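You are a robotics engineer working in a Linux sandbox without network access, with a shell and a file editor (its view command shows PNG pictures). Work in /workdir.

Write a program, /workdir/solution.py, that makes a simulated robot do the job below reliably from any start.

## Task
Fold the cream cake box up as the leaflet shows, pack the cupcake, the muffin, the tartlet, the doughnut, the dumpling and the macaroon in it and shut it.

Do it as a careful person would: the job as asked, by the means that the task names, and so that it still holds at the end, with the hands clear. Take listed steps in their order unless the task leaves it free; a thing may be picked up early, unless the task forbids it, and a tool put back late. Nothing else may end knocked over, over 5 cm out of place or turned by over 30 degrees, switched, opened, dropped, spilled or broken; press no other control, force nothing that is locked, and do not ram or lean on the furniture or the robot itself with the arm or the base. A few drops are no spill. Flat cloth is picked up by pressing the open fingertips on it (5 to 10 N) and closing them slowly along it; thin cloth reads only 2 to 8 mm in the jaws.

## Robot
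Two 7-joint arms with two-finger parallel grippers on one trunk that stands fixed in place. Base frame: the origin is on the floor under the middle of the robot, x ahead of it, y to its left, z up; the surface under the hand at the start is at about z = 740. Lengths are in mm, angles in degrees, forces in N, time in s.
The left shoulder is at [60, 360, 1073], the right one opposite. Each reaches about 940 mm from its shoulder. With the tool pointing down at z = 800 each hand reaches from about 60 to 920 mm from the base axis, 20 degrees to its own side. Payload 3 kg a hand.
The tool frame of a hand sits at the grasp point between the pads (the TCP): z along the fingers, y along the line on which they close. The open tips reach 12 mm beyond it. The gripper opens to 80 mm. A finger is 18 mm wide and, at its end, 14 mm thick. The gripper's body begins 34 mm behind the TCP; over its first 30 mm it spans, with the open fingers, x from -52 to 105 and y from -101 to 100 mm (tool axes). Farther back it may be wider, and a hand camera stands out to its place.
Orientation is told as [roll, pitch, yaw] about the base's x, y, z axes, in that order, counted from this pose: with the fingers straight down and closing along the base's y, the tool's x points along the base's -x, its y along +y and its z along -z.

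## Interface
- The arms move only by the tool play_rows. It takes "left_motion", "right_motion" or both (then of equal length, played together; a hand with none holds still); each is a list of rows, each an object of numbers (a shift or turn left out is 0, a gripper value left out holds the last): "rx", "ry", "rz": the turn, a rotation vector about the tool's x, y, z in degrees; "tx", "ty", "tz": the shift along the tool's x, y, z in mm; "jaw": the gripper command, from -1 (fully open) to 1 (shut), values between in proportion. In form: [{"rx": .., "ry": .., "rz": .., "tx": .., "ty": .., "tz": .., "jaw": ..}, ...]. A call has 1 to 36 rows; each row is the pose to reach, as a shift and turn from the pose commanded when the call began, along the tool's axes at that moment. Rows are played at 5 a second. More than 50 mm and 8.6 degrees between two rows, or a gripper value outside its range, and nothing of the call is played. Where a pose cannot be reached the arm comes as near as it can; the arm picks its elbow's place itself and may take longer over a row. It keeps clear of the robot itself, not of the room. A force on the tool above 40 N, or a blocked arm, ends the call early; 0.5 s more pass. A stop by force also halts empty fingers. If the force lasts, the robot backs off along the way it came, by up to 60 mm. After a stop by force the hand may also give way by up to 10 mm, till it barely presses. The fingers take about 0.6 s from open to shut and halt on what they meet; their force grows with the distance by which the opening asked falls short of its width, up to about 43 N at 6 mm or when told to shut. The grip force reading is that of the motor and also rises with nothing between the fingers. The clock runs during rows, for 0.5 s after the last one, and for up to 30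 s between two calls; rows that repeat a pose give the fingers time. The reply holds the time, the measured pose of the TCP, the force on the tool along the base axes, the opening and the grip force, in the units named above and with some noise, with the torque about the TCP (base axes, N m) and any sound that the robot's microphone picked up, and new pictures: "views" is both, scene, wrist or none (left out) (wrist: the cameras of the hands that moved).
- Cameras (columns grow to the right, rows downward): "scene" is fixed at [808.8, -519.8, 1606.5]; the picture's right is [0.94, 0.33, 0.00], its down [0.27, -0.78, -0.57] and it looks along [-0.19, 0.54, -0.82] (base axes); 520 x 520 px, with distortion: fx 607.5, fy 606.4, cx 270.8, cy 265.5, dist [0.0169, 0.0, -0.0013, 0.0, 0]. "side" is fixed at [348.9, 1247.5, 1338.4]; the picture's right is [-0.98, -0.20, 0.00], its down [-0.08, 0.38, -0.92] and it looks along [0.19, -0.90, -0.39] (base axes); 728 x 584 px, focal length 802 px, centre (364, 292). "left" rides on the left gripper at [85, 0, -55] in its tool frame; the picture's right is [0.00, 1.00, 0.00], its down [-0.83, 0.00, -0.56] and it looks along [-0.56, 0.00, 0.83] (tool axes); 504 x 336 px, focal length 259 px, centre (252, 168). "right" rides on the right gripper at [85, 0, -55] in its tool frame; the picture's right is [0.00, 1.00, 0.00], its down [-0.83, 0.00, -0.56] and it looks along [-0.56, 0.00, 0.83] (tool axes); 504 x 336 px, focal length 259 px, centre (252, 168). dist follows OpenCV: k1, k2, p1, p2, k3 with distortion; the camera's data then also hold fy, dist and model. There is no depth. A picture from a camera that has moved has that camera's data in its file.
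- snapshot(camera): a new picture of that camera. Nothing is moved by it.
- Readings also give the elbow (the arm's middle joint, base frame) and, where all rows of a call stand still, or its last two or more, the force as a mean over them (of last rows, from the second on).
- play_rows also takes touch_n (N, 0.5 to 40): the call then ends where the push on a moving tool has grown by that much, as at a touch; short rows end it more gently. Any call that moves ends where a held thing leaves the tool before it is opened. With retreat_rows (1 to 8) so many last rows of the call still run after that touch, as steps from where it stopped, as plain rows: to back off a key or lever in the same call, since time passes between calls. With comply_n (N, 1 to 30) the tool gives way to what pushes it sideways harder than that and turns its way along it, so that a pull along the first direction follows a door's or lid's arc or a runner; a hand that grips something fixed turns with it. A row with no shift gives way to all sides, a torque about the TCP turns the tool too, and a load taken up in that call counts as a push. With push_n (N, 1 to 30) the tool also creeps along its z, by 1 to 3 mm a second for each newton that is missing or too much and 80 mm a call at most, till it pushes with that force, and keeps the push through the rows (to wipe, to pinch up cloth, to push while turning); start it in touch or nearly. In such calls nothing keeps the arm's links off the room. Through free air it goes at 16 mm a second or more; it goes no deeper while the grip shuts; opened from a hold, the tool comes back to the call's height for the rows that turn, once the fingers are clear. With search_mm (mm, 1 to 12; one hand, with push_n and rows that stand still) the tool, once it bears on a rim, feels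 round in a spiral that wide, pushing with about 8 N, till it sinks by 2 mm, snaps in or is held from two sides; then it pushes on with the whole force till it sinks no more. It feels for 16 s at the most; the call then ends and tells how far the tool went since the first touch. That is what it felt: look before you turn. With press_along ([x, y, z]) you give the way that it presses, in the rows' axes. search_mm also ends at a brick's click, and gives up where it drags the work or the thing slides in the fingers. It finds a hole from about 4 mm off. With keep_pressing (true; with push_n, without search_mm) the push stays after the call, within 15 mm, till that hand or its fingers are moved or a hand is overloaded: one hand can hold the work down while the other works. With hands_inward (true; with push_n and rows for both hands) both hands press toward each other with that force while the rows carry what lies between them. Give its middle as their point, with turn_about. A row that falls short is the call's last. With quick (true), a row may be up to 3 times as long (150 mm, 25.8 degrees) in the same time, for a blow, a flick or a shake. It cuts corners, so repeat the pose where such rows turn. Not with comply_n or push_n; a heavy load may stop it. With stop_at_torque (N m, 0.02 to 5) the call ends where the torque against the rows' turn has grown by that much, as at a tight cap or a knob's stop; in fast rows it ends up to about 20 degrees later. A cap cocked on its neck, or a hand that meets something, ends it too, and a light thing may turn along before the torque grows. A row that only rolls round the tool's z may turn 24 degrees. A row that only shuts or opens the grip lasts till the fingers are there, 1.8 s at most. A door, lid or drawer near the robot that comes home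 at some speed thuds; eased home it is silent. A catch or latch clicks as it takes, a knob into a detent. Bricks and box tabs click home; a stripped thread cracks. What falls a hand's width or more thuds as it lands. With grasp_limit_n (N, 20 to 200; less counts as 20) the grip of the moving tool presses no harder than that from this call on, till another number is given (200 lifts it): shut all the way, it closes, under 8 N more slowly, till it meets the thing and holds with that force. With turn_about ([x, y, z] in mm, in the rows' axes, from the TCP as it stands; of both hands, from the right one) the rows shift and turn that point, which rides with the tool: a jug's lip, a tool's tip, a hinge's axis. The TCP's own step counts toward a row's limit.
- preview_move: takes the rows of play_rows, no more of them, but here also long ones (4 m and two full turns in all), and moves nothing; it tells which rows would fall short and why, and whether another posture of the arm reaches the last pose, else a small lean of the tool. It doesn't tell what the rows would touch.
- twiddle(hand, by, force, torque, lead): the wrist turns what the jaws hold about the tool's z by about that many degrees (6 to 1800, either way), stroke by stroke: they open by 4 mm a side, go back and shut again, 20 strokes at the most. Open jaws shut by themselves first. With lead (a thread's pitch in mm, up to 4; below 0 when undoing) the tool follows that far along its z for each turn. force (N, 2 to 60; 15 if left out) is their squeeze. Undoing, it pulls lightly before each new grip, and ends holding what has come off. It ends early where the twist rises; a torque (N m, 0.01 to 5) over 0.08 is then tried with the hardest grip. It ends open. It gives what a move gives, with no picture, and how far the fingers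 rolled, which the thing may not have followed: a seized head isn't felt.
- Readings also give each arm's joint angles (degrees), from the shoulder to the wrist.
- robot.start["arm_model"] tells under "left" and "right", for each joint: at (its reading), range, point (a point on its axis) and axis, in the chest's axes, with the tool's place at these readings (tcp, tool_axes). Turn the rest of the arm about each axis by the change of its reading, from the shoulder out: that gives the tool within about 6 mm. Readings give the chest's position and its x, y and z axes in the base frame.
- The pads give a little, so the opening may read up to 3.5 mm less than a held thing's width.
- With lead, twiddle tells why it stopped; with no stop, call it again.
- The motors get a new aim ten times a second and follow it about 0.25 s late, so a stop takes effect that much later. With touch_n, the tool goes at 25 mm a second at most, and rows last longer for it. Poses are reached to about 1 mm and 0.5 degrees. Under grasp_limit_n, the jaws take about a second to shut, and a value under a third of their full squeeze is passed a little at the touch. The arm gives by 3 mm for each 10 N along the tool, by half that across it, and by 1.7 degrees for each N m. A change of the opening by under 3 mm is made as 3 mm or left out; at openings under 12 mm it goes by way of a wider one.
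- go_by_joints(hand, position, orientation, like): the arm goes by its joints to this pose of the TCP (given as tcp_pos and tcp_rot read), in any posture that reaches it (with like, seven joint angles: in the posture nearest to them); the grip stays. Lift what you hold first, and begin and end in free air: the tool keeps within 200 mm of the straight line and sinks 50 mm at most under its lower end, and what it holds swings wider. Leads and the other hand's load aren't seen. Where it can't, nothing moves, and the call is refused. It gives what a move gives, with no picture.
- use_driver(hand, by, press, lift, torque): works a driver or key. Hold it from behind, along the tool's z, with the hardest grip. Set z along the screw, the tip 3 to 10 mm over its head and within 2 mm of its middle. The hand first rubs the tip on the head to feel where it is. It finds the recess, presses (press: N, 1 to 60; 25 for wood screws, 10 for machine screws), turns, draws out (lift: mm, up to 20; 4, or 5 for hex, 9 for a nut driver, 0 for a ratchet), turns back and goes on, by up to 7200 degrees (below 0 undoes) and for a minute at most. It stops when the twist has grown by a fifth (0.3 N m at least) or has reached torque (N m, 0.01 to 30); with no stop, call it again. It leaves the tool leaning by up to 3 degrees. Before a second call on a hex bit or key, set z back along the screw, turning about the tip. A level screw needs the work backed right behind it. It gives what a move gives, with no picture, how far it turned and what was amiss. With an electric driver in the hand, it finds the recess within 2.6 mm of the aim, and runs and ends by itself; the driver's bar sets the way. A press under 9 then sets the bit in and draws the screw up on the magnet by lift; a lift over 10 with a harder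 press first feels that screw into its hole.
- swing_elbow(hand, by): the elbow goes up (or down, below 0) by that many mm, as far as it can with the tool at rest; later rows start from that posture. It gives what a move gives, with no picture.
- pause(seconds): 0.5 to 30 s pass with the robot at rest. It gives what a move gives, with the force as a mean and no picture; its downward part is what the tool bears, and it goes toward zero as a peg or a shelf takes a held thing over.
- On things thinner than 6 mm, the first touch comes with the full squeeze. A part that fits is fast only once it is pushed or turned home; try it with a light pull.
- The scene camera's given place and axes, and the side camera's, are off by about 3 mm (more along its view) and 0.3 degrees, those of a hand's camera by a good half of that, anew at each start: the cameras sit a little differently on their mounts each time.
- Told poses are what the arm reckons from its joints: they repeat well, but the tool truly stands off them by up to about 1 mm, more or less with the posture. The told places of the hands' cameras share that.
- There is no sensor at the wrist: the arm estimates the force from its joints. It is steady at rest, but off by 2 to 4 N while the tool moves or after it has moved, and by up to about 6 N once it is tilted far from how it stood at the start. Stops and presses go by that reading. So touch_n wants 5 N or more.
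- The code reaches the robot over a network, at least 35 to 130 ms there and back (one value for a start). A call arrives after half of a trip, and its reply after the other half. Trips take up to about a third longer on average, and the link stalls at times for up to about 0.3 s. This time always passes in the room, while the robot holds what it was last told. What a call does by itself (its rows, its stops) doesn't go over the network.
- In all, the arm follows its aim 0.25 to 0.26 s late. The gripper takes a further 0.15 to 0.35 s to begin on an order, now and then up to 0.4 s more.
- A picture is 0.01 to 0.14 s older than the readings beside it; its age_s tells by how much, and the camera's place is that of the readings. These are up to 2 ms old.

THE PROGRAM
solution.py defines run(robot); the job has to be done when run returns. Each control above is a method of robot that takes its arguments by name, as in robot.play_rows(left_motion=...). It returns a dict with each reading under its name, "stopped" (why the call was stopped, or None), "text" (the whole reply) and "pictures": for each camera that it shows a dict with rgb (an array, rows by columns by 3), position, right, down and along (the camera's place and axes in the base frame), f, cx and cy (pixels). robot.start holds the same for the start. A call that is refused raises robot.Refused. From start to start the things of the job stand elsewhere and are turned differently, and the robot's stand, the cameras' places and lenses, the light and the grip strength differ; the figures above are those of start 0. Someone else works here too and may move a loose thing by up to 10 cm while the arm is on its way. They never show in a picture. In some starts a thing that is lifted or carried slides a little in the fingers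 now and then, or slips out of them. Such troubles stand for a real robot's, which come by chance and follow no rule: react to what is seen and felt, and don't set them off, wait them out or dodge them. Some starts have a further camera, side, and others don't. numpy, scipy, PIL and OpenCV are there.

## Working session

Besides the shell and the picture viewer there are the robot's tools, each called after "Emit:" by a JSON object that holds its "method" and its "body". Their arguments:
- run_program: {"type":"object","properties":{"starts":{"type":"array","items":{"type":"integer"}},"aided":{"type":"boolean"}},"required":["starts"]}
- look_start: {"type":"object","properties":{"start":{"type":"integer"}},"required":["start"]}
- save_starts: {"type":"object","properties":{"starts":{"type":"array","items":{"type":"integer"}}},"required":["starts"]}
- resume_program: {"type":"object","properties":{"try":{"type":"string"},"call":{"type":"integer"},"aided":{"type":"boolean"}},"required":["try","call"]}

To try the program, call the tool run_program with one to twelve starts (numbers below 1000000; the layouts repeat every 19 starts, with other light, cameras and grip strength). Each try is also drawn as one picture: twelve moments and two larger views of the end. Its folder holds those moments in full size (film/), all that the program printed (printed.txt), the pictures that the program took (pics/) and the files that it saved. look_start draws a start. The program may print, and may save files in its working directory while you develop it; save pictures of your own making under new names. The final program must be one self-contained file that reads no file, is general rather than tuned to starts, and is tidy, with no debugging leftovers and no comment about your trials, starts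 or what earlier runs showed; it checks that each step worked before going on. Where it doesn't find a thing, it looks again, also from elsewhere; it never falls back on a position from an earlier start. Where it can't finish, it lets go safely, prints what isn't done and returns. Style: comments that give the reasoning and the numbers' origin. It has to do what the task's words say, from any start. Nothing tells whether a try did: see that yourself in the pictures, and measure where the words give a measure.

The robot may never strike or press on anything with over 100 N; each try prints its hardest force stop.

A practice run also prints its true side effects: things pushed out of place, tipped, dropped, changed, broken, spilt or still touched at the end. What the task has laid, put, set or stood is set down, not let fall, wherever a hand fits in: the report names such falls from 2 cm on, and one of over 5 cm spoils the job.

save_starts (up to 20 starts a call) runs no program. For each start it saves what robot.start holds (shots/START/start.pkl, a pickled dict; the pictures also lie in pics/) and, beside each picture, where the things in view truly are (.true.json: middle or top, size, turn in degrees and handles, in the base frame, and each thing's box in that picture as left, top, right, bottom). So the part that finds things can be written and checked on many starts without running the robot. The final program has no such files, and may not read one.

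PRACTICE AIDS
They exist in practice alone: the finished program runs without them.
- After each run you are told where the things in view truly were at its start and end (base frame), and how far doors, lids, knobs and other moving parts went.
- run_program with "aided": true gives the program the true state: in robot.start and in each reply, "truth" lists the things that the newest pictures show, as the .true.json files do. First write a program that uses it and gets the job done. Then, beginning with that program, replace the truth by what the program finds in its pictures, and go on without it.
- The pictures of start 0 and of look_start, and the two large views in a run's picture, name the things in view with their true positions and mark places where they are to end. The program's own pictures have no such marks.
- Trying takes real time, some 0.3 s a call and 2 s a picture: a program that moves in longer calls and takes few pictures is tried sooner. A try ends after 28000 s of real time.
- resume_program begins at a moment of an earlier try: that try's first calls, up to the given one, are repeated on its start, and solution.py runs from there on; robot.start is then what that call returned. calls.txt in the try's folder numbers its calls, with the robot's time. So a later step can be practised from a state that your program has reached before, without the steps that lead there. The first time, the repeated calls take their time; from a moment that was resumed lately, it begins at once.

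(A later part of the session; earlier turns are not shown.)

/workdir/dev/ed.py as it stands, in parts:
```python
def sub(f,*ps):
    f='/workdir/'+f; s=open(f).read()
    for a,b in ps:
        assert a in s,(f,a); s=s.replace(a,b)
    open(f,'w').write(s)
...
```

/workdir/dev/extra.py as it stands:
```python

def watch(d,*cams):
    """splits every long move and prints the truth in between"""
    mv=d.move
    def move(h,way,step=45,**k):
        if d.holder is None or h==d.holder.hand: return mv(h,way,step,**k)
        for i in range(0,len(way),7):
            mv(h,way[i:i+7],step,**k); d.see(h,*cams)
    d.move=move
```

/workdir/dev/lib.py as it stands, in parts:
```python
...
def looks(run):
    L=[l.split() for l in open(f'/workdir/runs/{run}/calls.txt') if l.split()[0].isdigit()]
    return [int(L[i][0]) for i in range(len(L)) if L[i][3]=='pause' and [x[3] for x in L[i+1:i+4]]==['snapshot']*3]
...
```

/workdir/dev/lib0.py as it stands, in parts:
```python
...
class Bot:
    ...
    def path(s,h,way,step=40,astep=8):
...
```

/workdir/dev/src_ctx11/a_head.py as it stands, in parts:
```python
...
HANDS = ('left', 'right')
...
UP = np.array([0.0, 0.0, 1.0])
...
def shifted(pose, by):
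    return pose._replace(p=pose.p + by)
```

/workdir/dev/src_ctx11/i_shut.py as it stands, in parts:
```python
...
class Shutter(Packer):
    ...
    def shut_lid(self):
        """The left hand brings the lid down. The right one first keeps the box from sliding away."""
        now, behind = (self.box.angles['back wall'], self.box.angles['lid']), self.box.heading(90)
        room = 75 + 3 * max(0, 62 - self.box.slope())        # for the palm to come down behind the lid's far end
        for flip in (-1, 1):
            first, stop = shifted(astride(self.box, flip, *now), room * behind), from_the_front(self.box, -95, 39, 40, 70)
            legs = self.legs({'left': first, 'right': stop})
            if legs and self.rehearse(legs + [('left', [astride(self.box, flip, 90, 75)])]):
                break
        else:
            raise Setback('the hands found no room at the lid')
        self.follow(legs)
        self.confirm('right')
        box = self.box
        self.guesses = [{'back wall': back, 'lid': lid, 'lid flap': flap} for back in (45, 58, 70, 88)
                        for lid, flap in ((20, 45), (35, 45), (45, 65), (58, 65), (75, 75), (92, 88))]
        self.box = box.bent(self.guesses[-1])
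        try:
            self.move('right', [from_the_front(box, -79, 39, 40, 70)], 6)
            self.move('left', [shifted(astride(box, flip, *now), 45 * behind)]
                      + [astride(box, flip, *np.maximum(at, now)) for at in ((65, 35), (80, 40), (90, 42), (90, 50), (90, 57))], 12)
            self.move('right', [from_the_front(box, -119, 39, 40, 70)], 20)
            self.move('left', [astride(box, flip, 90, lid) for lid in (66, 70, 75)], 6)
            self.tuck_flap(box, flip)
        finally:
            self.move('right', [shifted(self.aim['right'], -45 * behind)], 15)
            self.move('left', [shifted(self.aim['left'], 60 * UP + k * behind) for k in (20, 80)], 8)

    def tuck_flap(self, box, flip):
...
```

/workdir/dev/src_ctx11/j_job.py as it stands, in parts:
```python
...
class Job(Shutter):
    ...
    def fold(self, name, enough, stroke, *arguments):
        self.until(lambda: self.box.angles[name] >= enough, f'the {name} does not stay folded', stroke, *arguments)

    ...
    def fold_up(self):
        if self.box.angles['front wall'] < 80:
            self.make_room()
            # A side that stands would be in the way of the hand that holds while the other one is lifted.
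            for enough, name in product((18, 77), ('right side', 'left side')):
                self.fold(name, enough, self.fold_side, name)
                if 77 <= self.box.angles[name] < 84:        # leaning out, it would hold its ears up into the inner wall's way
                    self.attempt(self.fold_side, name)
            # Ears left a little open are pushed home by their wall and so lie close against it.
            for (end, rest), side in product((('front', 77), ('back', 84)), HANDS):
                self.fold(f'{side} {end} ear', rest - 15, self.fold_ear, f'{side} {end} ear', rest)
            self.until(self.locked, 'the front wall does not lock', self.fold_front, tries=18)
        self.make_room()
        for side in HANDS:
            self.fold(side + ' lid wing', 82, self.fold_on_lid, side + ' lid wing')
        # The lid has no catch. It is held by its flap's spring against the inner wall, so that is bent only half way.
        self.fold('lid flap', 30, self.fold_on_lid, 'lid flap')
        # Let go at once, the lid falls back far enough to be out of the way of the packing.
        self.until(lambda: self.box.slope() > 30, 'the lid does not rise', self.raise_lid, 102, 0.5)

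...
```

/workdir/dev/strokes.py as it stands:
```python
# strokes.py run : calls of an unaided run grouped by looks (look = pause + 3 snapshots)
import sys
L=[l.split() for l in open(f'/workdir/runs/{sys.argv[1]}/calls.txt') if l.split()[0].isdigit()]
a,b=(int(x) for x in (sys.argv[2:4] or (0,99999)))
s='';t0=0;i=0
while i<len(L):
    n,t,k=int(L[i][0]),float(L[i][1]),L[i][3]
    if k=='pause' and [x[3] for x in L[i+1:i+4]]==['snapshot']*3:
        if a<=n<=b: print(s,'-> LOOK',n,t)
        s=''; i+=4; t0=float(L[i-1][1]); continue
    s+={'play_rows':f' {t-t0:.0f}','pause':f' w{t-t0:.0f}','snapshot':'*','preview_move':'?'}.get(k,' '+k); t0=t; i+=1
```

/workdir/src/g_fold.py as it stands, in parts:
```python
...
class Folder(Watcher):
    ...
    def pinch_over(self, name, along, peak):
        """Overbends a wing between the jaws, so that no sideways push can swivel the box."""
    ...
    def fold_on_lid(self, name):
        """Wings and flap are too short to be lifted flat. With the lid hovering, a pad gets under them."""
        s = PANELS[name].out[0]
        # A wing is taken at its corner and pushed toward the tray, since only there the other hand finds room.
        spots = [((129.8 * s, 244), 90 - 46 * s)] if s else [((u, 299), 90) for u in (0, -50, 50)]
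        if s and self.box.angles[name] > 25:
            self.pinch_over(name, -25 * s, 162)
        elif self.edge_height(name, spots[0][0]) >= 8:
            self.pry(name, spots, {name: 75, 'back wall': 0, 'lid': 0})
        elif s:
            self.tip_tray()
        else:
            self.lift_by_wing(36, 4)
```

```bash
cd /workdir; head -48 runs/135_start209/log.txt | cut -c1-150
```

```text
== 1 fold_front 
  l 606.6 [-0.1 55.5 28.4] e [-0.1  0.4 -0.4] F [-1.9  1.7  0.9] w 0.0 20.6 | oF [-0.2  1.2 -0.8]
  l 613.4 [-0.2 55.9 16.9] e [2.1 0.7 6.8] F [ 1.9  1.1 16. ] w 0.0 20.2 | oF [ 0.1  1.4 -0.9]
  l 614.6 [-0.3 55.9 16.8] e [ 3.5  0.6 11.4] F [ 3.   1.  27.7] w 0.0 20.1 | oF [ 0.1  1.3 -0.9]
 confirm v2 [0. 0.] 0.0 
  PAIR ('right', 180, 0) [   0. -130.   74.] hold ('left', -90, -17) (0, 60) 2.5 s cpu
  r 618.5 [   1.1 -119.1   44. ] e [ 1.1  0.4 10.1] F [-2.5 -6.3 21.7] w 2.3 26.0 | oF [ 3.2  2.5 26.5]
  l 629.3 [-1.6 57.3 24.3] e [-0.4  0.2 -0.4] F [-0.8  0.9 -1.7] w 0.0 20.5 | oF [0.3 1.2 0.2]
1 fold_front  t638 v3: FW=17 WT=45 moved [-0.  3.  0.] real 59
== 2 fold_front 
  l 645.4 [-0.4 55.4 28.2] e [-0.4  0.2 -0.6] F [-1.6  1.1  1. ] w 0.0 20.6 | oF [0.5 0.4 0.1]
  l 652.1 [ 0.1 56.  17.1] e [2.4 0.8 7. ] F [ 1.1  0.  15.7] w 0.0 20.1 | oF [ 0.3  2.8 -0.5]
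  l 653.4 [-0. 56. 17.] e [ 3.9  0.7 11.8] F [ 2.3  0.3 27.4] w 0.0 20.3 | oF [ 0.4  2.6 -0.5]
 confirm v4 [0. 0.] 0.0 
  PAIR ('right', 180, 0) [   0. -129.   74.] hold ('left', -90, -17) (0, 60) 2.5 s cpu
  TXT ['stopped in row 12 (left hand): the force on the tool passed its limit at 40 N (the readings are from after the stop); the commanded pose is no
  RECKON left [ 4.3  0.2 12.3] 0.6
  r 656.6 [   1.  -117.9   42.4] e [1.  0.  0.6] F [ 1.5  0.9 -0.3] w 2.7 26.1 | oF [-4.5  1.   7.8]
! Setback: stopped in row 12 (left hand): the force on the tool passed its limit at 40 N
  r 658.5 [   1.4 -118.2   42.5] e [ 1.4 -0.3  0.7] F [ 0.6  0.4 -0.1] w 33.9 0.5 | oF [-0.5 -0.1  3.2]
  l 659.7 [-0.6 56.4 24.1] e [-0.4  0.  -1.2] F [-2.1  1.8 -2. ] w 0.0 0.0 | oF [ 0.1  0.8 -0.1]
2 fold_front  t677 v5:  moved [ 0.  5. -0.] real 117
== 3 fold_front 
  l 684.0 [-0.1 54.8 27.8] e [-0.1 -0.3 -1. ] F [-1.8  1.2  1.3] w 0.0 20.2 | oF [-0.6  0.1  0.3]
  l 690.6 [-0.4 55.  17.2] e [ 1.8 -0.2  7.1] F [-0.1  3.9 19.3] w 0.0 20.2 | oF [ 0.3  0.4 -0.8]
  l 691.6 [-0.4 55.  17.1] e [ 2.8 -0.2  9.7] F [ 1.   2.2 23.8] w 0.0 20.9 | oF [ 0.2  0.5 -1. ]
 confirm v6 [0. 0.] 0.0 
  PAIR ('right', 180, 0) [   0. -128.   74.] hold ('left', -90, -17) (0, 60) 2.5 s cpu
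  r 695.6 [   0.8 -117.7   43.7] e [ 0.8 -0.   1.2] F [1.  2.1 2.4] w 2.7 25.7 | oF [ 0.7  2.5 23.3]
  l 706.2 [-1.7 54.4 23.7] e [-0.8 -0.8 -1.4] F [-1.2  1.1 -0.3] w 0.0 20.5 | oF [0.9 1.1 1. ]
3 fold_front  t715 v7: FW=28 WT=32 IW=17 ANG ERR {'IW': (17, 1.3), 'WT': (32, 43.0)} real 167
== 4 fold_front 
  l 722.7 [ 0.1 99.9 27.9] e [ 0.1 -0.2 -0.9] F [-1.6  3.2  1.6] w 0.0 20.6 | oF [-0.1  0.4 -0.4]
  l 729.4 [ -0.7 100.1  16.9] e [1.6 0.1 6.8] F [-1.5  1.1 19.3] w 0.0 20.6 | oF [1.  1.  0.6]
  l 730.4 [ -0.8 100.2  16.9] e [2.4 0.2 9.5] F [-1.1 -0.5 24.4] w 0.0 20.3 | oF [1.4 1.1 0.9]
 confirm v8 [0. 0.] 0.0  ANG ERR {'IW': (17, 1.3), 'WT': (32, 43.0)}
  PAIR ('right', 180, 0) [  -0. -164.   87.] hold ('left', -90, -17) (0, 105) 2.7 s cpu
  r 734.4 [  1.4 -66.8  62.7] e [ 1.4 -0.1  3.7] F [-0.2 -4.8  6.3] w 26.5 0.1 | oF [-0.9 -0.7 24.1]
  r 736.0 [  1.4 -69.2  57. ] e [1.4 1.5 4. ] F [1.5 1.2 4.9] w 41.0 0.1 | oF [-0.7 -0.5 24.4]
  r 737.0 [  1.5 -69.6  53.8] e [1.5 1.1 3.8] F [-0.5  0.6  4.8] w 40.6 0.2 | oF [-0.9 -0.4 24.5]
  l 738.6 [ -1.  100.   24.2] e [-0.2 -0.1 -0.7] F [-2.7  0.7 -1. ] w 0.0 20.8 | oF [-1.3  0.5  4.5]
  r 739.8 [  1.5 -68.4  50.8] e [1.5 0.7 3.8] F [-0.7  0.3  5.6] w 37.8 0.3 | oF [-2.5  0.6 -0.8]
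  r 741.0 [  1.6 -65.9  48.1] e [1.6 1.6 4.1] F [-1.  -0.1  6.6] w 34.7 0.1 | oF [-2.7  0.2 -0.8]
  r 742.2 [  1.7 -64.1  46. ] e [1.7 1.8 5. ] F [-0.8 -1.1  7.5] w 31.6 0.1 | oF [-2.7  0.6 -1. ]
  r 743.5 [  1.7 -63.8  45. ] e [1.7 0.5 7. ] F [-0.6 -3.8 11. ] w 30.4 4.9 | oF [-2.4  0.4 -0.7]
  r 745.3 [  2.1 -63.3  39.7] e [2.1 1.  6.3] F [-0.7 -2.5 10.9] w 29.2 5.0 | oF [-2.7  0.7 -0.7]
  r 746.5 [  2.3 -63.   34.8] e [2.3 1.3 6. ] F [-0.1 -0.8  9.8] w 28.9 3.3 | oF [-2.4  0.5 -0.6]
  r 747.7 [  2.3 -63.1  29.4] e [2.3 1.2 5.2] F [-0.5 -1.   9.9] w 28.9 3.9 | oF [-2.5  0.6 -0.7]
```

```bash
cd /workdir && python3 - <<'E'
import sys; sys.path.insert(0,'dev')
from ed import *
sub('src/g_fold.py',
("""            self.pinch_over(name, -25 * s, 162)
""","""            self.pinch_over(name, -25 * s, 171)         # the arm gives by 10 degrees of that
"""))
sub('src/j_job.py',
("""        for side in HANDS:
            self.fold(side + ' lid wing', 82, self.fold_on_lid, side + ' lid wing')
""","""        # A wing that leans out by over 5 degrees lands on the side's edge, and its angle is seen to 3 degrees.
        for side in HANDS:
            self.fold(side + ' lid wing', 88, self.fold_on_lid, side + ' lid wing')
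"""))
sub('src/i_shut.py',
("""            self.move('right', [shifted(self.aim['right'], -45 * behind)], 15)
            self.move('left', [shifted(self.aim['left'], 60 * UP + k * behind) for k in (20, 80)], 8)
""","""            # The left hand leaves first, since a lid that springs back against it pushes the box away.
            self.move('left', [shifted(self.aim['left'], 60 * UP + k * behind) for k in (20, 140)], 8)
            self.move('right', [shifted(self.aim['right'], -45 * behind)], 15)
"""))
E
rm -f dev/extra.py; python3 dev/mk.py y1 && (timeout 560 python3 dev/dry.py 3 2>&1 | tail -8 | cut -c1-400)
```

```text
===== 3 -> [641. 191.  -8.] -> [621. 111.  -8.]  r 0 90 [-0. 31.]  r 0 30 [53. 31.]  r 0 150 [-53.  31.]  r 0 90 [ -0. -22.]  r 0 135 [ 53. -22.]  r 0 135 [-53. -22.] shut [620.7 111. ] -8 t 1059.8 cpu 54
```

Emit:
{"method": "run_program", "body": {"starts": [229,231,233,234,235,237,239,242,243,244,245,246], "aided": true}}

```text
start 229: the program ran to its end; ended at 1500 s after 953 calls; force stops 0; side effects: none; picture: runs/138_start229/film.png
truly, at the start (base frame, mm): cream cake box middle [552.0, 118.0, 741.0], turned -9.0 degrees; cupcake middle [383.0, -326.0, 754.0], turned -102.0 degrees; cream cake box inside top [552.0, 120.0, 743.0], turned -9.0 degrees; muffin middle [615.0, -231.0, 755.0], turned 43.0 degrees; tartlet middle [656.0, -146.0, 752.0], turned -150.0 degrees; doughnut middle [534.0, -325.0, 754.0], turned -160.0 degrees; dumpling middle [522.0, -151.0, 755.0], turned 54.0 degrees; macaroon middle [455.0, -370.0, 755.0], turned 89.0 degrees; cream cake box right side middle [671.0, 99.0, 741.0], turned to 0.0 degrees (shut 90.0, open 0.0); cream cake box right back ear middle [686.0,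 196.0, 741.0], turned to 0.0 degrees (shut 90.0, open 0.0); cream cake box right front ear middle [655.0, 0.0, 741.0], turned to -0.0 degrees (shut 90.0, open 0.0); cream cake box back wall middle [568.0, 215.0, 741.0], turned to -0.0 degrees (shut 90.0, open 0.0); cream cake box front wall middle [537.0, 21.0, 741.0], turned to -0.0 degrees (shut 90.0, open 0.0); leaflet middle [844.0, -75.0, 873.0], turned -92.0 degrees; cream cake box wall top middle [533.0, -4.0, 741.0], turned to -0.0 degrees (shut 90.0, open 0.0); cream cake box right lid wing middle [692.0, 292.0, 741.0], turned to 0.0 degrees (shut 90.0, open 0.0)
truly, at the end (base frame, mm): cream cake box middle [546.0, 127.0, 741.0], turned -6.0 degrees; cupcake middle [594.0, 99.0, 757.0], turned -102.0 degrees; cream cake box inside top [546.0, 128.0, 743.0], turned -6.0 degrees; muffin middle [494.0, 163.0, 758.0], turned 40.0 degrees; tartlet middle [602.0, 152.0, 755.0], turned -150.0 degrees; doughnut middle [543.0, 104.0, 757.0], turned -160.0 degrees; dumpling middle [550.0, 160.0, 758.0], turned 54.0 degrees; macaroon middle [494.0, 111.0, 758.0], turned 88.0 degrees; cream cake box back wall middle [554.0, 204.0, 763.0], turned to 87.2 degrees (shut 90.0, open 0.0); cream cake box right back ear middle [628.0, 191.0, 763.0], turned to 89.4 degrees (shut 90.0, open 0.0); cream cake box left back ear middle [479.0, 208.0, 763.0], turned to 89.4 degrees (shut 90.0, open 0.0); cream cake box lid middle [547.0, 134.0, 782.0], turned to 95.1 degrees (shut 90.0, open 0.0); cream cake box right lid wing middle [641.0, 121.0, 765.0], turned to 89.1 degrees (shut 90.0, open 0.0); cream cake box left lid wing middle [452.0, 142.0, 765.0], turned to 89.7 degrees (shut 90.0, open 0.0); cream cake box right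 side middle [644.0, 116.0, 763.0], turned to 89.6 degrees (shut 90.0, open 0.0); cream cake box left side middle [447.0, 137.0, 763.0], turned to 89.6 degrees (shut 90.0, open 0.0)
truly, parts that move: cream cake box right side turns from 90 (shut) to 0 (open) degrees: 0 at the start, 0 to 149.9 on the way, 89.6 at the end; cream cake box right back ear turns from 90 (shut) to 0 (open) degrees: 0 at the start, -41.3 to 141.6 on the way, 89.4 at the end; cream cake box right front ear turns from 90 (shut) to 0 (open) degrees: -0 at the start, -41.4 to 130 on the way, 89.5 at the end; cream cake box back wall turns from 90 (shut) to 0 (open) degrees: -0 at the start, -0.1 to 90.6 on the way, 87.2 at the end; cream cake box front wall turns from 90 (shut) to 0 (open) degrees: -0 at the start, -0.1 to 90.6 on the way, 89.3 at the end; cream cake box wall top turns from 90 (shut) to 0 (open) degrees: -0 at the start, -0.4 to 98.5 on the way, 86.7 at the end; cream cake box right lid wing turns from 90 (shut) to 0 (open) degrees: 0 at the start, 0 to 157.9 on the way, 89.1 at the end; cream cake box left back ear turns from 90 (shut) to 0 (open) degrees: 0 at the start, -52.3 to 139.4 on the way, 89.4 at the end

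start 231: the program ran to its end; ended at 1476 s after 848 calls; force stops 1, the hardest at 40 N; side effects: none; picture: runs/138_start231/film.png
truly, at the start (base frame, mm): cream cake box middle [700.0, 170.0, 741.0], turned -16.0 degrees; cupcake middle [646.0, -133.0, 754.0], turned 88.0 degrees; cream cake box inside top [700.0, 172.0, 743.0], turned -16.0 degrees; muffin middle [528.0, -93.0, 755.0], turned 71.0 degrees; tartlet middle [565.0, -221.0, 752.0], turned -165.0 degrees; doughnut middle [800.0, -245.0, 754.0], turned -129.0 degrees; dumpling middle [624.0, -60.0, 755.0], turned 104.0 degrees; macaroon middle [769.0, -102.0, 755.0], turned 109.0 degrees; cream cake box left back ear middle [612.0, 298.0, 741.0], turned to 0.0 degrees (shut 90.0, open 0.0); cream cake box left lid wing middle [648.0, 388.0, 741.0], turned to 0.0 degrees (shut 90.0, open 0.0); cream cake box back wall middle [728.0, 264.0, 741.0], turned to -0.0 degrees (shut 90.0, open 0.0); cream cake box left side middle [584.0, 204.0, 741.0], turned to 0.0 degrees (shut 90.0, open 0.0); cream cake box lid middle [754.0, 354.0, 741.0], turned to 0.0 degrees (shut 90.0, open 0.0); cream cake box left front ear middle [556.0, 108.0, 741.0], turned to -0.0 degrees (shut 90.0, open 0.0); cream cake box lid flap middle [779.0, 439.0, 741.0], turned to 0.0 degrees (shut 90.0, open 0.0); cream cake box right back ear middle [843.0, 230.0, 741.0], turned to 0.0 degrees (shut 90.0, open 0.0)
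truly, at the end (base frame, mm): cream cake box middle [632.0, 100.0, 741.0], turned -12.0 degrees; cupcake middle [583.0, 142.0, 757.0], turned 89.0 degrees; cream cake box inside top [632.0, 102.0, 743.0], turned -12.0 degrees; muffin middle [692.0, 120.0, 758.0], turned 70.0 degrees; tartlet middle [676.0, 67.0, 755.0], turned -164.0 degrees; doughnut middle [577.0, 90.0, 757.0], turned -130.0 degrees; dumpling middle [637.0, 134.0, 758.0], turned 105.0 degrees; macaroon middle [626.0, 82.0, 758.0], turned 108.0 degrees; cream cake box back wall middle [648.0, 176.0, 763.0], turned to 87.1 degrees (shut 90.0, open 0.0); cream cake box left back ear middle [574.0, 187.0, 763.0], turned to 89.3 degrees (shut 90.0, open 0.0); cream cake box right back ear middle [721.0, 157.0, 763.0], turned to 89.3 degrees (shut 90.0, open 0.0); cream cake box lid middle [634.0, 107.0, 783.0], turned to 94.1 degrees (shut 90.0, open 0.0); cream cake box left lid wing middle [541.0, 124.0, 767.0], turned to 90.2 degrees (shut 90.0, open 0.0); cream cake box right lid wing middle [725.0, 85.0, 767.0], turned to 90.6 degrees (shut 90.0, open 0.0); cream cake box left side middle [535.0, 120.0, 763.0], turned to 89.3 degrees (shut 90.0, open 0.0); cream cake box right side middle [729.0, 80.0, 763.0], turned to 89.3 degrees (shut 90.0, open 0.0)
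truly, parts that move: cream cake box left back ear turns from 90 (shut) to 0 (open) degrees: 0 at the start, -44.3 to 140.9 on the way, 89.3 at the end; cream cake box left lid wing turns from 90 (shut) to 0 (open) degrees: 0 at the start, 0 to 160 on the way, 90.2 at the end; cream cake box back wall turns from 90 (shut) to 0 (open) degrees: -0 at the start, -0.1 to 90.6 on the way, 87.1 at the end; cream cake box left side turns from 90 (shut) to 0 (open) degrees: 0 at the start, 0 to 152.4 on the way, 89.3 at the end; cream cake box lid turns from 90 (shut) to 0 (open) degrees: 0 at the start, -1.9 to 94.1 on the way, 94.1 at the end; cream cake box left front ear turns from 90 (shut) to 0 (open) degrees: -0 at the start, -43.8 to 130.1 on the way, 89.5 at the end; cream cake box lid flap turns from 90 (shut) to 0 (open) degrees: 0 at the start, -1 to 111.2 on the way, 85.4 at the end; cream cake box right back ear turns from 90 (shut) to 0 (open) degrees: 0 at the start, -27.9 to 140.8 on the way, 89.3 at the end

start 233: the program ran to its end; ended at 1457 s after 829 calls; force stops 1, the hardest at 40 N; side effects: none; picture: runs/138_start233/film.png
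truly, at the start (base frame, mm): cream cake box middle [465.0, 131.0, 741.0], turned -8.0 degrees; cupcake middle [354.0, -88.0, 754.0], turned 126.0 degrees; cream cake box inside top [465.0, 133.0, 743.0], turned -8.0 degrees; muffin middle [445.0, -232.0, 755.0], turned 104.0 degrees; tartlet middle [650.0, -258.0, 752.0], turned 85.0 degrees; doughnut middle [609.0, -63.0, 754.0], turned -55.0 degrees; dumpling middle [468.0, -137.0, 755.0], turned -26.0 degrees; macaroon middle [605.0, -163.0, 755.0], turned 9.0 degrees; cream cake box right back ear middle [598.0, 211.0, 741.0], turned to 0.0 degrees (shut 90.0, open 0.0); leaflet middle [769.0, 194.0, 873.0], turned -94.0 degrees; cream cake box right side middle [584.0, 114.0, 741.0], turned to 0.0 degrees (shut 90.0, open 0.0); cream cake box back wall middle [479.0, 229.0, 741.0], turned to -0.0 degrees (shut 90.0, open 0.0); cream cake box right lid wing middle [602.0, 308.0, 741.0], turned to 0.0 degrees (shut 90.0, open 0.0); cream cake box lid middle [492.0, 321.0, 741.0], turned to 0.0 degrees (shut 90.0, open 0.0); cream cake box right front ear middle [570.0, 15.0, 741.0], turned to -0.0 degrees (shut 90.0, open 0.0); cream cake box front wall middle [451.0, 34.0, 741.0], turned to -0.0 degrees (shut 90.0, open 0.0)
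truly, at the end (base frame, mm): cream cake box middle [450.0, 230.0, 741.0], turned -10.0 degrees; cupcake middle [454.0, 263.0, 757.0], turned 126.0 degrees; cream cake box inside top [450.0, 231.0, 743.0], turned -10.0 degrees; muffin middle [494.0, 201.0, 758.0], turned 105.0 degrees; tartlet middle [392.0, 219.0, 755.0], turned 85.0 degrees; doughnut middle [508.0, 252.0, 757.0], turned -55.0 degrees; dumpling middle [399.0, 272.0, 758.0], turned -26.0 degrees; macaroon middle [446.0, 210.0, 758.0], turned 7.0 degrees; cream cake box back wall middle [463.0, 306.0, 763.0], turned to 87.2 degrees (shut 90.0, open 0.0); cream cake box left back ear middle [389.0, 315.0, 763.0], turned to 89.3 degrees (shut 90.0, open 0.0); cream cake box right back ear middle [536.0, 289.0, 763.0], turned to 89.4 degrees (shut 90.0, open 0.0); cream cake box lid middle [451.0, 237.0, 783.0], turned to 94.2 degrees (shut 90.0, open 0.0); cream cake box left lid wing middle [359.0, 251.0, 766.0], turned to 94.2 degrees (shut 90.0, open 0.0); cream cake box right lid wing middle [543.0, 218.0, 766.0], turned to 90.3 degrees (shut 90.0, open 0.0); cream cake box left side middle [352.0, 247.0, 763.0], turned to 89.4 degrees (shut 90.0, open 0.0); cream cake box right side middle [547.0, 213.0, 763.0], turned to 89.4 degrees (shut 90.0, open 0.0)
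truly, parts that move: cream cake box right back ear turns from 90 (shut) to 0 (open) degrees: 0 at the start, -40.9 to 140.6 on the way, 89.4 at the end; cream cake box right side turns from 90 (shut) to 0 (open) degrees: 0 at the start, 0 to 149.8 on the way, 89.4 at the end; cream cake box back wall turns from 90 (shut) to 0 (open) degrees: -0 at the start, -0.1 to 90.6 on the way, 87.2 at the end; cream cake box right lid wing turns from 90 (shut) to 0 (open) degrees: 0 at the start, 0 to 158.5 on the way, 90.3 at the end; cream cake box lid turns from 90 (shut) to 0 (open) degrees: 0 at the start, -2.2 to 94.2 on the way, 94.2 at the end; cream cake box right front ear turns from 90 (shut) to 0 (open) degrees: -0 at the start, -41 to 126.4 on the way, 89.5 at the end; cream cake box front wall turns from 90 (shut) to 0 (open) degrees: -0 at the start, -0 to 90.4 on the way, 89.3 at the end; cream cake box left back ear turns from 90 (shut) to 0 (open) degrees: 0 at the start, -58.3 to 141.5 on the way, 89.3 at the end

start 234: the program ran to its end; ended at 1738 s after 1068 calls; force stops 5, the hardest at 99 N; side effects: none; picture: runs/138_start234/film.png
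truly, at the start (base frame, mm): cream cake box middle [501.0, 270.0, 741.0], turned -22.0 degrees; cupcake middle [459.0, -41.0, 754.0], turned 129.0 degrees; cream cake box inside top [501.0, 272.0, 743.0], turned -22.0 degrees; muffin middle [471.0, -146.0, 755.0], turned 15.0 degrees; tartlet middle [559.0, 18.0, 752.0], turned -137.0 degrees; doughnut middle [638.0, -84.0, 754.0], turned -11.0 degrees; dumpling middle [680.0, 31.0, 755.0], turned -80.0 degrees; macaroon middle [550.0, -185.0, 755.0], turned 46.0 degrees; cream cake box right side middle [613.0, 225.0, 741.0], turned to 0.0 degrees (shut 90.0, open 0.0); cream cake box right front ear middle [575.0, 132.0, 741.0], turned to -0.0 degrees (shut 90.0, open 0.0); cream cake box right back ear middle [649.0, 316.0, 741.0], turned to 0.0 degrees (shut 90.0, open 0.0); cream cake box front wall middle [464.0, 179.0, 741.0], turned to -0.0 degrees (shut 90.0, open 0.0); cream cake box back wall middle [537.0, 361.0, 741.0], turned to -0.0 degrees (shut 90.0, open 0.0); cream cake box wall top middle [455.0, 156.0, 741.0], turned to -0.0 degrees (shut 90.0, open 0.0); leaflet middle [845.0, 224.0, 873.0], turned -95.0 degrees; cream cake box inner wall middle [446.0, 133.0, 741.0], turned to 0.0 degrees (shut 90.0, open 0.0)
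truly, at the end (base frame, mm): cream cake box middle [485.0, 214.0, 741.0], turned -11.0 degrees; cupcake middle [544.0, 233.0, 757.0], turned 129.0 degrees; cream cake box inside top [485.0, 215.0, 743.0], turned -11.0 degrees; muffin middle [533.0, 181.0, 758.0], turned 24.0 degrees; tartlet middle [490.0, 245.0, 755.0], turned -136.0 degrees; doughnut middle [480.0, 191.0, 757.0], turned -11.0 degrees; dumpling middle [436.0, 256.0, 758.0], turned -80.0 degrees; macaroon middle [427.0, 205.0, 758.0], turned 48.0 degrees; cream cake box back wall middle [500.0, 290.0, 763.0], turned to 87.3 degrees (shut 90.0, open 0.0); cream cake box left back ear middle [426.0, 300.0, 763.0], turned to 89.5 degrees (shut 90.0, open 0.0); cream cake box right back ear middle [572.0, 271.0, 763.0], turned to 89.5 degrees (shut 90.0, open 0.0); cream cake box lid middle [486.0, 221.0, 781.0], turned to 95.4 degrees (shut 90.0, open 0.0); cream cake box left lid wing middle [393.0, 237.0, 765.0], turned to 90.0 degrees (shut 90.0, open 0.0); cream cake box right lid wing middle [578.0, 200.0, 765.0], turned to 93.2 degrees (shut 90.0, open 0.0); cream cake box left side middle [388.0, 233.0, 763.0], turned to 89.6 degrees (shut 90.0, open 0.0); cream cake box right side middle [582.0, 195.0, 763.0], turned to 89.6 degrees (shut 90.0, open 0.0)
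truly, parts that move: cream cake box right side turns from 90 (shut) to 0 (open) degrees: 0 at the start, 0 to 149.8 on the way, 89.6 at the end; cream cake box right front ear turns from 90 (shut) to 0 (open) degrees: -0 at the start, -41.1 to 128.9 on the way, 89.5 at the end; cream cake box right back ear turns from 90 (shut) to 0 (open) degrees: 0 at the start, -41.1 to 140.5 on the way, 89.5 at the end; cream cake box front wall turns from 90 (shut) to 0 (open) degrees: -0 at the start, -0 to 90.1 on the way, 89.3 at the end; cream cake box back wall turns from 90 (shut) to 0 (open) degrees: -0 at the start, -0.1 to 90.6 on the way, 87.3 at the end; cream cake box wall top turns from 90 (shut) to 0 (open) degrees: -0 at the start, -0.6 to 98.6 on the way, 84.4 at the end; cream cake box inner wall turns from 90 (shut) to 0 (open) degrees: 0 at the start, -1.4 to 109 on the way, 94.6 at the end; cream cake box left side turns from 90 (shut) to 0 (open) degrees: 0 at the start, -0.1 to 154 on the way, 89.6 at the end

start 235: the program ran to its end; ended at 1495 s after 865 calls; force stops 2, the hardest at 40 N; side effects: none; picture: runs/138_start235/film.png
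truly, at the start (base frame, mm): cream cake box middle [522.0, 244.0, 741.0], turned 43.0 degrees; cupcake middle [667.0, -93.0, 754.0], turned -30.0 degrees; cream cake box inside top [521.0, 246.0, 743.0], turned 43.0 degrees; muffin middle [632.0, 31.0, 755.0], turned 93.0 degrees; tartlet middle [407.0, 65.0, 752.0], turned 75.0 degrees; doughnut middle [481.0, -40.0, 754.0], turned 144.0 degrees; dumpling middle [573.0, -199.0, 755.0], turned 93.0 degrees; macaroon middle [563.0, -18.0, 755.0], turned -63.0 degrees; cream cake box back wall middle [455.0, 316.0, 741.0], turned to -0.0 degrees (shut 90.0, open 0.0); cream cake box left back ear middle [367.0, 233.0, 741.0], turned to 0.0 degrees (shut 90.0, open 0.0); cream cake box left side middle [434.0, 162.0, 741.0], turned to 0.0 degrees (shut 90.0, open 0.0); cream cake box lid middle [391.0, 384.0, 741.0], turned to -0.0 degrees (shut 90.0, open 0.0); cream cake box right back ear middle [543.0, 398.0, 741.0], turned to 0.0 degrees (shut 90.0, open 0.0); cream cake box right side middle [610.0, 327.0, 741.0], turned to 0.0 degrees (shut 90.0, open 0.0); cream cake box front wall middle [589.0, 173.0, 741.0], turned to -0.0 degrees (shut 90.0, open 0.0); cream cake box left lid wing middle [308.0, 310.0, 741.0], turned to 0.0 degrees (shut 90.0, open 0.0)
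truly, at the end (base frame, mm): cream cake box middle [489.0, 217.0, 741.0], turned -4.0 degrees; cupcake middle [541.0, 192.0, 757.0], turned -31.0 degrees; cream cake box inside top [489.0, 219.0, 743.0], turned -4.0 degrees; muffin middle [545.0, 246.0, 758.0], turned 94.0 degrees; tartlet middle [493.0, 248.0, 755.0], turned 75.0 degrees; doughnut middle [486.0, 194.0, 757.0], turned 144.0 degrees; dumpling middle [436.0, 201.0, 758.0], turned 92.0 degrees; macaroon middle [436.0, 253.0, 758.0], turned -63.0 degrees; cream cake box back wall middle [494.0, 295.0, 763.0], turned to 87.2 degrees (shut 90.0, open 0.0); cream cake box left back ear middle [419.0, 296.0, 763.0], turned to 89.4 degrees (shut 90.0, open 0.0); cream cake box right back ear middle [568.0, 286.0, 763.0], turned to 89.4 degrees (shut 90.0, open 0.0); cream cake box lid middle [489.0, 224.0, 782.0], turned to 95.1 degrees (shut 90.0, open 0.0); cream cake box left lid wing middle [395.0, 229.0, 765.0], turned to 89.3 degrees (shut 90.0, open 0.0); cream cake box right lid wing middle [584.0, 216.0, 765.0], turned to 89.0 degrees (shut 90.0, open 0.0); cream cake box left side middle [390.0, 224.0, 763.0], turned to 89.6 degrees (shut 90.0, open 0.0); cream cake box right side middle [588.0, 211.0, 763.0], turned to 89.6 degrees (shut 90.0, open 0.0)
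truly, parts that move: cream cake box back wall turns from 90 (shut) to 0 (open) degrees: -0 at the start, -0.1 to 90.6 on the way, 87.2 at the end; cream cake box left back ear turns from 90 (shut) to 0 (open) degrees: 0 at the start, -59.5 to 141.2 on the way, 89.4 at the end; cream cake box left side turns from 90 (shut) to 0 (open) degrees: 0 at the start, -0.1 to 156.6 on the way, 89.6 at the end; cream cake box lid turns from 90 (shut) to 0 (open) degrees: -0 at the start, -2.5 to 95.1 on the way, 95.1 at the end; cream cake box right back ear turns from 90 (shut) to 0 (open) degrees: 0 at the start, -13.4 to 142.2 on the way, 89.4 at the end; cream cake box right side turns from 90 (shut) to 0 (open) degrees: 0 at the start, 0 to 147.5 on the way, 89.6 at the end; cream cake box front wall turns from 90 (shut) to 0 (open) degrees: -0 at the start, -0.1 to 90.4 on the way, 89.3 at the end; cream cake box left lid wing turns from 90 (shut) to 0 (open) degrees: 0 at the start, 0 to 159.6 on the way, 89.3 at the end

start 237: the program ran to its end; ended at 2732 s after 1682 calls; force stops 1, the hardest at 40 N; side effects: order cake broken; order cake broken; picture: runs/138_start237/film.png
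truly, at the start (base frame, mm): cream cake box middle [585.0, 302.0, 741.0], turned 24.0 degrees; cupcake middle [536.0, -37.0, 754.0], turned 132.0 degrees; cream cake box inside top [584.0, 303.0, 743.0], turned 24.0 degrees; muffin middle [455.0, -47.0, 755.0], turned 56.0 degrees; tartlet middle [660.0, -173.0, 752.0], turned 0.0 degrees; doughnut middle [452.0, 59.0, 754.0], turned -134.0 degrees; dumpling middle [669.0, -23.0, 755.0], turned -82.0 degrees; macaroon middle [582.0, 64.0, 755.0], turned 101.0 degrees; cream cake box left side middle [475.0, 252.0, 741.0], turned to 0.0 degrees (shut 90.0, open 0.0); cream cake box front wall middle [626.0, 212.0, 741.0], turned to -0.0 degrees (shut 90.0, open 0.0); cream cake box back wall middle [544.0, 391.0, 741.0], turned to -0.0 degrees (shut 90.0, open 0.0); cream cake box wall top middle [636.0, 189.0, 741.0], turned to -0.0 degrees (shut 90.0, open 0.0); cream cake box left front ear middle [517.0, 160.0, 741.0], turned to -0.0 degrees (shut 90.0, open 0.0); cream cake box left back ear middle [435.0, 341.0, 741.0], turned to 0.0 degrees (shut 90.0, open 0.0); cream cake box inner wall middle [646.0, 167.0, 741.0], turned to 0.0 degrees (shut 90.0, open 0.0); cream cake box right side middle [695.0, 351.0, 741.0], turned to 0.0 degrees (shut 90.0, open 0.0)
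truly, at the end (base frame, mm): cream cake box middle [548.0, 215.0, 741.0], turned -7.0 degrees; cupcake middle [636.0, 250.0, 763.0], turned 84.0 degrees; cream cake box inside top [548.0, 217.0, 743.0], turned -7.0 degrees; muffin middle [556.0, 202.0, 758.0], turned -139.0 degrees; tartlet middle [667.0, -172.0, 761.0], turned -55.0 degrees; doughnut middle [480.0, 178.0, 757.0], turned 49.0 degrees; dumpling middle [588.0, 269.0, 756.0], turned -100.0 degrees; macaroon middle [546.0, 250.0, 758.0], turned 98.0 degrees; cream cake box lid flap middle [575.0, 447.0, 862.0], turned to 47.0 degrees (shut 90.0, open 0.0); cream cake box left lid wing middle [473.0, 390.0, 821.0], turned to 90.0 degrees (shut 90.0, open 0.0); cream cake box lid middle [568.0, 386.0, 806.0], turned to -0.5 degrees (shut 90.0, open 0.0); cream cake box right lid wing middle [660.0, 368.0, 821.0], turned to 93.9 degrees (shut 90.0, open 0.0); cream cake box left back ear middle [482.0, 300.0, 763.0], turned to 83.1 degrees (shut 90.0, open 0.0); cream cake box back wall middle [559.0, 309.0, 754.0], turned to 34.3 degrees (shut 90.0, open 0.0); cream cake box right back ear middle [631.0, 281.0, 763.0], turned to 84.6 degrees (shut 90.0, open 0.0); cream cake box wall top middle [539.0, 142.0, 785.0], turned to 82.8 degrees (shut 90.0, open 0.0)
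truly, parts that move: cream cake box left side turns from 90 (shut) to 0 (open) degrees: 0 at the start, 0 to 151.1 on the way, 88.7 at the end; cream cake box front wall turns from 90 (shut) to 0 (open) degrees: -0 at the start, -0.1 to 90 on the way, 89.3 at the end; cream cake box back wall turns from 90 (shut) to 0 (open) degrees: -0 at the start, -0.3 to 37.3 on the way, 34.3 at the end; cream cake box wall top turns from 90 (shut) to 0 (open) degrees: -0 at the start, -0 to 98.6 on the way, 82.8 at the end; cream cake box left front ear turns from 90 (shut) to 0 (open) degrees: -0 at the start, -46.9 to 127.9 on the way, 89.5 at the end; cream cake box left back ear turns from 90 (shut) to 0 (open) degrees: 0 at the start, -46.9 to 142 on the way, 83.1 at the end; cream cake box inner wall turns from 90 (shut) to 0 (open) degrees: 0 at the start, -1.4 to 107 on the way, 96.2 at the end; cream cake box right side turns from 90 (shut) to 0 (open) degrees: 0 at the start, 0 to 149.1 on the way, 89.8 at the end

start 239: the program ran to its end; ended at 1482 s after 810 calls; force stops 0; side effects: none; picture: runs/138_start239/film.png
truly, at the start (base frame, mm): cream cake box middle [644.0, 217.0, 741.0], turned -1.0 degrees; cupcake middle [617.0, -25.0, 754.0], turned -24.0 degrees; cream cake box inside top [644.0, 219.0, 743.0], turned -1.0 degrees; muffin middle [699.0, -113.0, 755.0], turned -17.0 degrees; tartlet middle [734.0, -22.0, 752.0], turned 41.0 degrees; doughnut middle [691.0, -238.0, 754.0], turned -2.0 degrees; dumpling middle [807.0, -197.0, 755.0], turned -13.0 degrees; macaroon middle [787.0, -117.0, 755.0], turned -7.0 degrees; cream cake box left side middle [524.0, 220.0, 741.0], turned to 0.0 degrees (shut 90.0,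 open 0.0); cream cake box left back ear middle [526.0, 318.0, 741.0], turned to 0.0 degrees (shut 90.0, open 0.0); cream cake box back wall middle [647.0, 315.0, 741.0], turned to -0.0 degrees (shut 90.0, open 0.0); cream cake box front wall middle [642.0, 119.0, 741.0], turned to -0.0 degrees (shut 90.0, open 0.0); cream cake box left front ear middle [521.0, 120.0, 741.0], turned to -0.0 degrees (shut 90.0, open 0.0); cream cake box wall top middle [641.0, 94.0, 741.0], turned to -0.0 degrees (shut 90.0, open 0.0); cream cake box inner wall middle [641.0, 70.0, 741.0], turned to 0.0 degrees (shut 90.0, open 0.0); cream cake box right side middle [765.0, 214.0, 741.0], turned to 0.0 degrees (shut 90.0, open 0.0)
truly, at the end (base frame, mm): cream cake box middle [623.0, 156.0, 741.0], turned -8.0 degrees; cupcake middle [628.0, 189.0, 757.0], turned -23.0 degrees; cream cake box inside top [623.0, 157.0, 743.0], turned -8.0 degrees; muffin middle [570.0, 194.0, 758.0], turned -18.0 degrees; tartlet middle [679.0, 178.0, 755.0], turned 9.0 degrees; doughnut middle [570.0, 142.0, 757.0], turned -3.0 degrees; dumpling middle [669.0, 129.0, 758.0], turned -12.0 degrees; macaroon middle [619.0, 137.0, 758.0], turned -8.0 degrees; cream cake box back wall middle [633.0, 233.0, 763.0], turned to 87.2 degrees (shut 90.0, open 0.0); cream cake box left back ear middle [558.0, 238.0, 763.0], turned to 89.5 degrees (shut 90.0, open 0.0); cream cake box right back ear middle [707.0, 218.0, 763.0], turned to 89.5 degrees (shut 90.0, open 0.0); cream cake box lid middle [624.0, 163.0, 782.0], turned to 94.9 degrees (shut 90.0, open 0.0); cream cake box left lid wing middle [530.0, 173.0, 765.0], turned to 89.4 degrees (shut 90.0, open 0.0); cream cake box right lid wing middle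 [717.0, 148.0, 765.0], turned to 90.3 degrees (shut 90.0, open 0.0); cream cake box left side middle [524.0, 169.0, 763.0], turned to 89.5 degrees (shut 90.0, open 0.0); cream cake box right side middle [721.0, 142.0, 763.0], turned to 89.5 degrees (shut 90.0, open 0.0)
truly, parts that move: cream cake box left side turns from 90 (shut) to 0 (open) degrees: 0 at the start, -0.1 to 145.9 on the way, 89.5 at the end; cream cake box left back ear turns from 90 (shut) to 0 (open) degrees: 0 at the start, -22.8 to 142.3 on the way, 89.5 at the end; cream cake box back wall turns from 90 (shut) to 0 (open) degrees: -0 at the start, -0.5 to 90.6 on the way, 87.2 at the end; cream cake box front wall turns from 90 (shut) to 0 (open) degrees: -0 at the start, -0.1 to 90.6 on the way, 89.4 at the end; cream cake box left front ear turns from 90 (shut) to 0 (open) degrees: -0 at the start, -7.8 to 128.4 on the way, 89.5 at the end; cream cake box wall top turns from 90 (shut) to 0 (open) degrees: -0 at the start, -0 to 98.5 on the way, 82.5 at the end; cream cake box inner wall turns from 90 (shut) to 0 (open) degrees: 0 at the start, -1.4 to 104.3 on the way, 96.4 at the end; cream cake box right side turns from 90 (shut) to 0 (open) degrees: 0 at the start, 0 to 152.1 on the way, 89.5 at the end

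start 242: the program ran to its end; ended at 1535 s after 913 calls; force stops 1, the hardest at 40 N; side effects: none; picture: runs/138_start242/film.png
truly, at the start (base frame, mm): cream cake box middle [567.0, 172.0, 741.0], turned 3.0 degrees; cupcake middle [723.0, -107.0, 754.0], turned -77.0 degrees; cream cake box inside top [567.0, 174.0, 743.0], turned 3.0 degrees; muffin middle [495.0, -281.0, 755.0], turned 79.0 degrees; tartlet middle [444.0, -150.0, 752.0], turned -165.0 degrees; doughnut middle [585.0, -93.0, 754.0], turned 6.0 degrees; dumpling middle [447.0, -23.0, 755.0], turned 49.0 degrees; macaroon middle [602.0, -317.0, 755.0], turned -95.0 degrees; cream cake box right side middle [688.0, 178.0, 741.0], turned to 0.0 degrees (shut 90.0, open 0.0); cream cake box front wall middle [573.0, 74.0, 741.0], turned to -0.0 degrees (shut 90.0, open 0.0); cream cake box right front ear middle [693.0, 78.0, 741.0], turned to -0.0 degrees (shut 90.0, open 0.0); cream cake box wall top middle [574.0, 49.0, 741.0], turned to -0.0 degrees (shut 90.0, open 0.0); cream cake box back wall middle [562.0, 270.0, 741.0], turned to -0.0 degrees (shut 90.0, open 0.0); cream cake box inner wall middle [575.0, 25.0, 741.0], turned to 0.0 degrees (shut 90.0, open 0.0); cream cake box right back ear middle [682.0, 276.0, 741.0], turned to 0.0 degrees (shut 90.0, open 0.0); cream cake box left side middle [447.0, 166.0, 741.0], turned to 0.0 degrees (shut 90.0, open 0.0)
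truly, at the end (base frame, mm): cream cake box middle [548.0, 197.0, 741.0], turned -5.0 degrees; cupcake middle [494.0, 233.0, 757.0], turned -79.0 degrees; cream cake box inside top [548.0, 199.0, 743.0], turned -5.0 degrees; muffin middle [595.0, 170.0, 758.0], turned 81.0 degrees; tartlet middle [545.0, 176.0, 755.0], turned -165.0 degrees; doughnut middle [602.0, 221.0, 757.0], turned 6.0 degrees; dumpling middle [551.0, 232.0, 758.0], turned 49.0 degrees; macaroon middle [488.0, 181.0, 758.0], turned -95.0 degrees; cream cake box back wall middle [556.0, 275.0, 763.0], turned to 87.3 degrees (shut 90.0, open 0.0); cream cake box left back ear middle [481.0, 277.0, 763.0], turned to 89.5 degrees (shut 90.0, open 0.0); cream cake box right back ear middle [630.0, 263.0, 763.0], turned to 89.5 degrees (shut 90.0, open 0.0); cream cake box lid middle [549.0, 204.0, 781.0], turned to 95.4 degrees (shut 90.0, open 0.0); cream cake box left lid wing middle [455.0, 211.0, 765.0], turned to 89.9 degrees (shut 90.0, open 0.0); cream cake box right lid wing middle [642.0, 193.0, 765.0], turned to 92.8 degrees (shut 90.0, open 0.0); cream cake box left side middle [450.0, 207.0, 763.0], turned to 89.6 degrees (shut 90.0, open 0.0); cream cake box right side middle [647.0, 188.0, 763.0], turned to 89.6 degrees (shut 90.0, open 0.0)
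truly, parts that move: cream cake box right side turns from 90 (shut) to 0 (open) degrees: 0 at the start, 0 to 150.6 on the way, 89.6 at the end; cream cake box front wall turns from 90 (shut) to 0 (open) degrees: -0 at the start, -0.1 to 90.6 on the way, 89.3 at the end; cream cake box right front ear turns from 90 (shut) to 0 (open) degrees: -0 at the start, -44 to 129.4 on the way, 89.5 at the end; cream cake box wall top turns from 90 (shut) to 0 (open) degrees: -0 at the start, -0 to 98.4 on the way, 85.3 at the end; cream cake box back wall turns from 90 (shut) to 0 (open) degrees: -0 at the start, -0.1 to 90.6 on the way, 87.3 at the end; cream cake box inner wall turns from 90 (shut) to 0 (open) degrees: 0 at the start, -1.4 to 104.1 on the way, 93.7 at the end; cream cake box right back ear turns from 90 (shut) to 0 (open) degrees: 0 at the start, -18.4 to 139.2 on the way, 89.5 at the end; cream cake box left side turns from 90 (shut) to 0 (open) degrees: 0 at the start, -0.1 to 155 on the way, 89.6 at the end

start 243: the program ran to its end; ended at 1312 s after 799 calls; force stops 1, the hardest at 40 N; side effects: none; picture: runs/138_start243/film.png
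truly, at the start (base frame, mm): cream cake box middle [577.0, 132.0, 741.0], turned -4.0 degrees; cupcake middle [392.0, -119.0, 754.0], turned -174.0 degrees; cream cake box inside top [577.0, 134.0, 743.0], turned -4.0 degrees; muffin middle [470.0, -335.0, 755.0], turned 161.0 degrees; tartlet middle [564.0, -170.0, 752.0], turned 108.0 degrees; doughnut middle [685.0, -154.0, 754.0], turned 4.0 degrees; dumpling middle [441.0, -253.0, 755.0], turned -90.0 degrees; macaroon middle [471.0, -87.0, 755.0], turned -44.0 degrees; leaflet middle [855.0, 111.0, 873.0], turned -93.0 degrees; cream cake box right side middle [697.0, 124.0, 741.0], turned to 0.0 degrees (shut 90.0, open 0.0); cream cake box right back ear middle [703.0, 221.0, 741.0], turned to 0.0 degrees (shut 90.0, open 0.0); cream cake box back wall middle [583.0, 230.0, 741.0], turned to -0.0 degrees (shut 90.0, open 0.0); cream cake box right front ear middle [690.0, 24.0, 741.0], turned to -0.0 degrees (shut 90.0, open 0.0); cream cake box right lid wing middle [700.0, 318.0, 741.0], turned to 0.0 degrees (shut 90.0, open 0.0); cream cake box front wall middle [570.0, 34.0, 741.0], turned to -0.0 degrees (shut 90.0, open 0.0); cream cake box lid middle [590.0, 323.0, 741.0], turned to 0.0 degrees (shut 90.0, open 0.0)
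truly, at the end (base frame, mm): cream cake box middle [528.0, 168.0, 741.0], turned -6.0 degrees; cupcake middle [588.0, 193.0, 757.0], turned -173.0 degrees; cream cake box inside top [528.0, 169.0, 743.0], turned -6.0 degrees; muffin middle [470.0, 151.0, 758.0], turned 162.0 degrees; tartlet middle [476.0, 204.0, 755.0], turned 108.0 degrees; doughnut middle [525.0, 146.0, 757.0], turned 5.0 degrees; dumpling middle [574.0, 141.0, 758.0], turned -90.0 degrees; macaroon middle [531.0, 201.0, 758.0], turned -44.0 degrees; cream cake box back wall middle [537.0, 245.0, 763.0], turned to 87.3 degrees (shut 90.0, open 0.0); cream cake box left back ear middle [462.0, 249.0, 763.0], turned to 89.5 degrees (shut 90.0, open 0.0); cream cake box right back ear middle [610.0, 232.0, 763.0], turned to 89.4 degrees (shut 90.0, open 0.0); cream cake box lid middle [529.0, 175.0, 781.0], turned to 95.4 degrees (shut 90.0, open 0.0); cream cake box left lid wing middle [435.0, 183.0, 765.0], turned to 90.3 degrees (shut 90.0, open 0.0); cream cake box right lid wing middle [621.0, 162.0, 765.0], turned to 93.5 degrees (shut 90.0, open 0.0); cream cake box left side middle [429.0, 179.0, 763.0], turned to 89.6 degrees (shut 90.0, open 0.0); cream cake box right side middle [626.0, 156.0, 763.0], turned to 89.6 degrees (shut 90.0, open 0.0)
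truly, parts that move: cream cake box right side turns from 90 (shut) to 0 (open) degrees: 0 at the start, 0 to 149.9 on the way, 89.6 at the end; cream cake box right back ear turns from 90 (shut) to 0 (open) degrees: 0 at the start, -41.4 to 139.8 on the way, 89.4 at the end; cream cake box back wall turns from 90 (shut) to 0 (open) degrees: -0 at the start, -0.1 to 90.6 on the way, 87.3 at the end; cream cake box right front ear turns from 90 (shut) to 0 (open) degrees: -0 at the start, -41.5 to 128.4 on the way, 89.5 at the end; cream cake box right lid wing turns from 90 (shut) to 0 (open) degrees: 0 at the start, 0 to 162.5 on the way, 93.5 at the end; cream cake box front wall turns from 90 (shut) to 0 (open) degrees: -0 at the start, -0.1 to 90.6 on the way, 89.3 at the end; cream cake box lid turns from 90 (shut) to 0 (open) degrees: 0 at the start, -2.2 to 95.4 on the way, 95.4 at the end; cream cake box left back ear turns from 90 (shut) to 0 (open) degrees: 0 at the start, -52.8 to 141.5 on the way, 89.5 at the end

start 244: the program ran to its end; ended at 1409 s after 805 calls; force stops 0; side effects: none; picture: runs/138_start244/film.png
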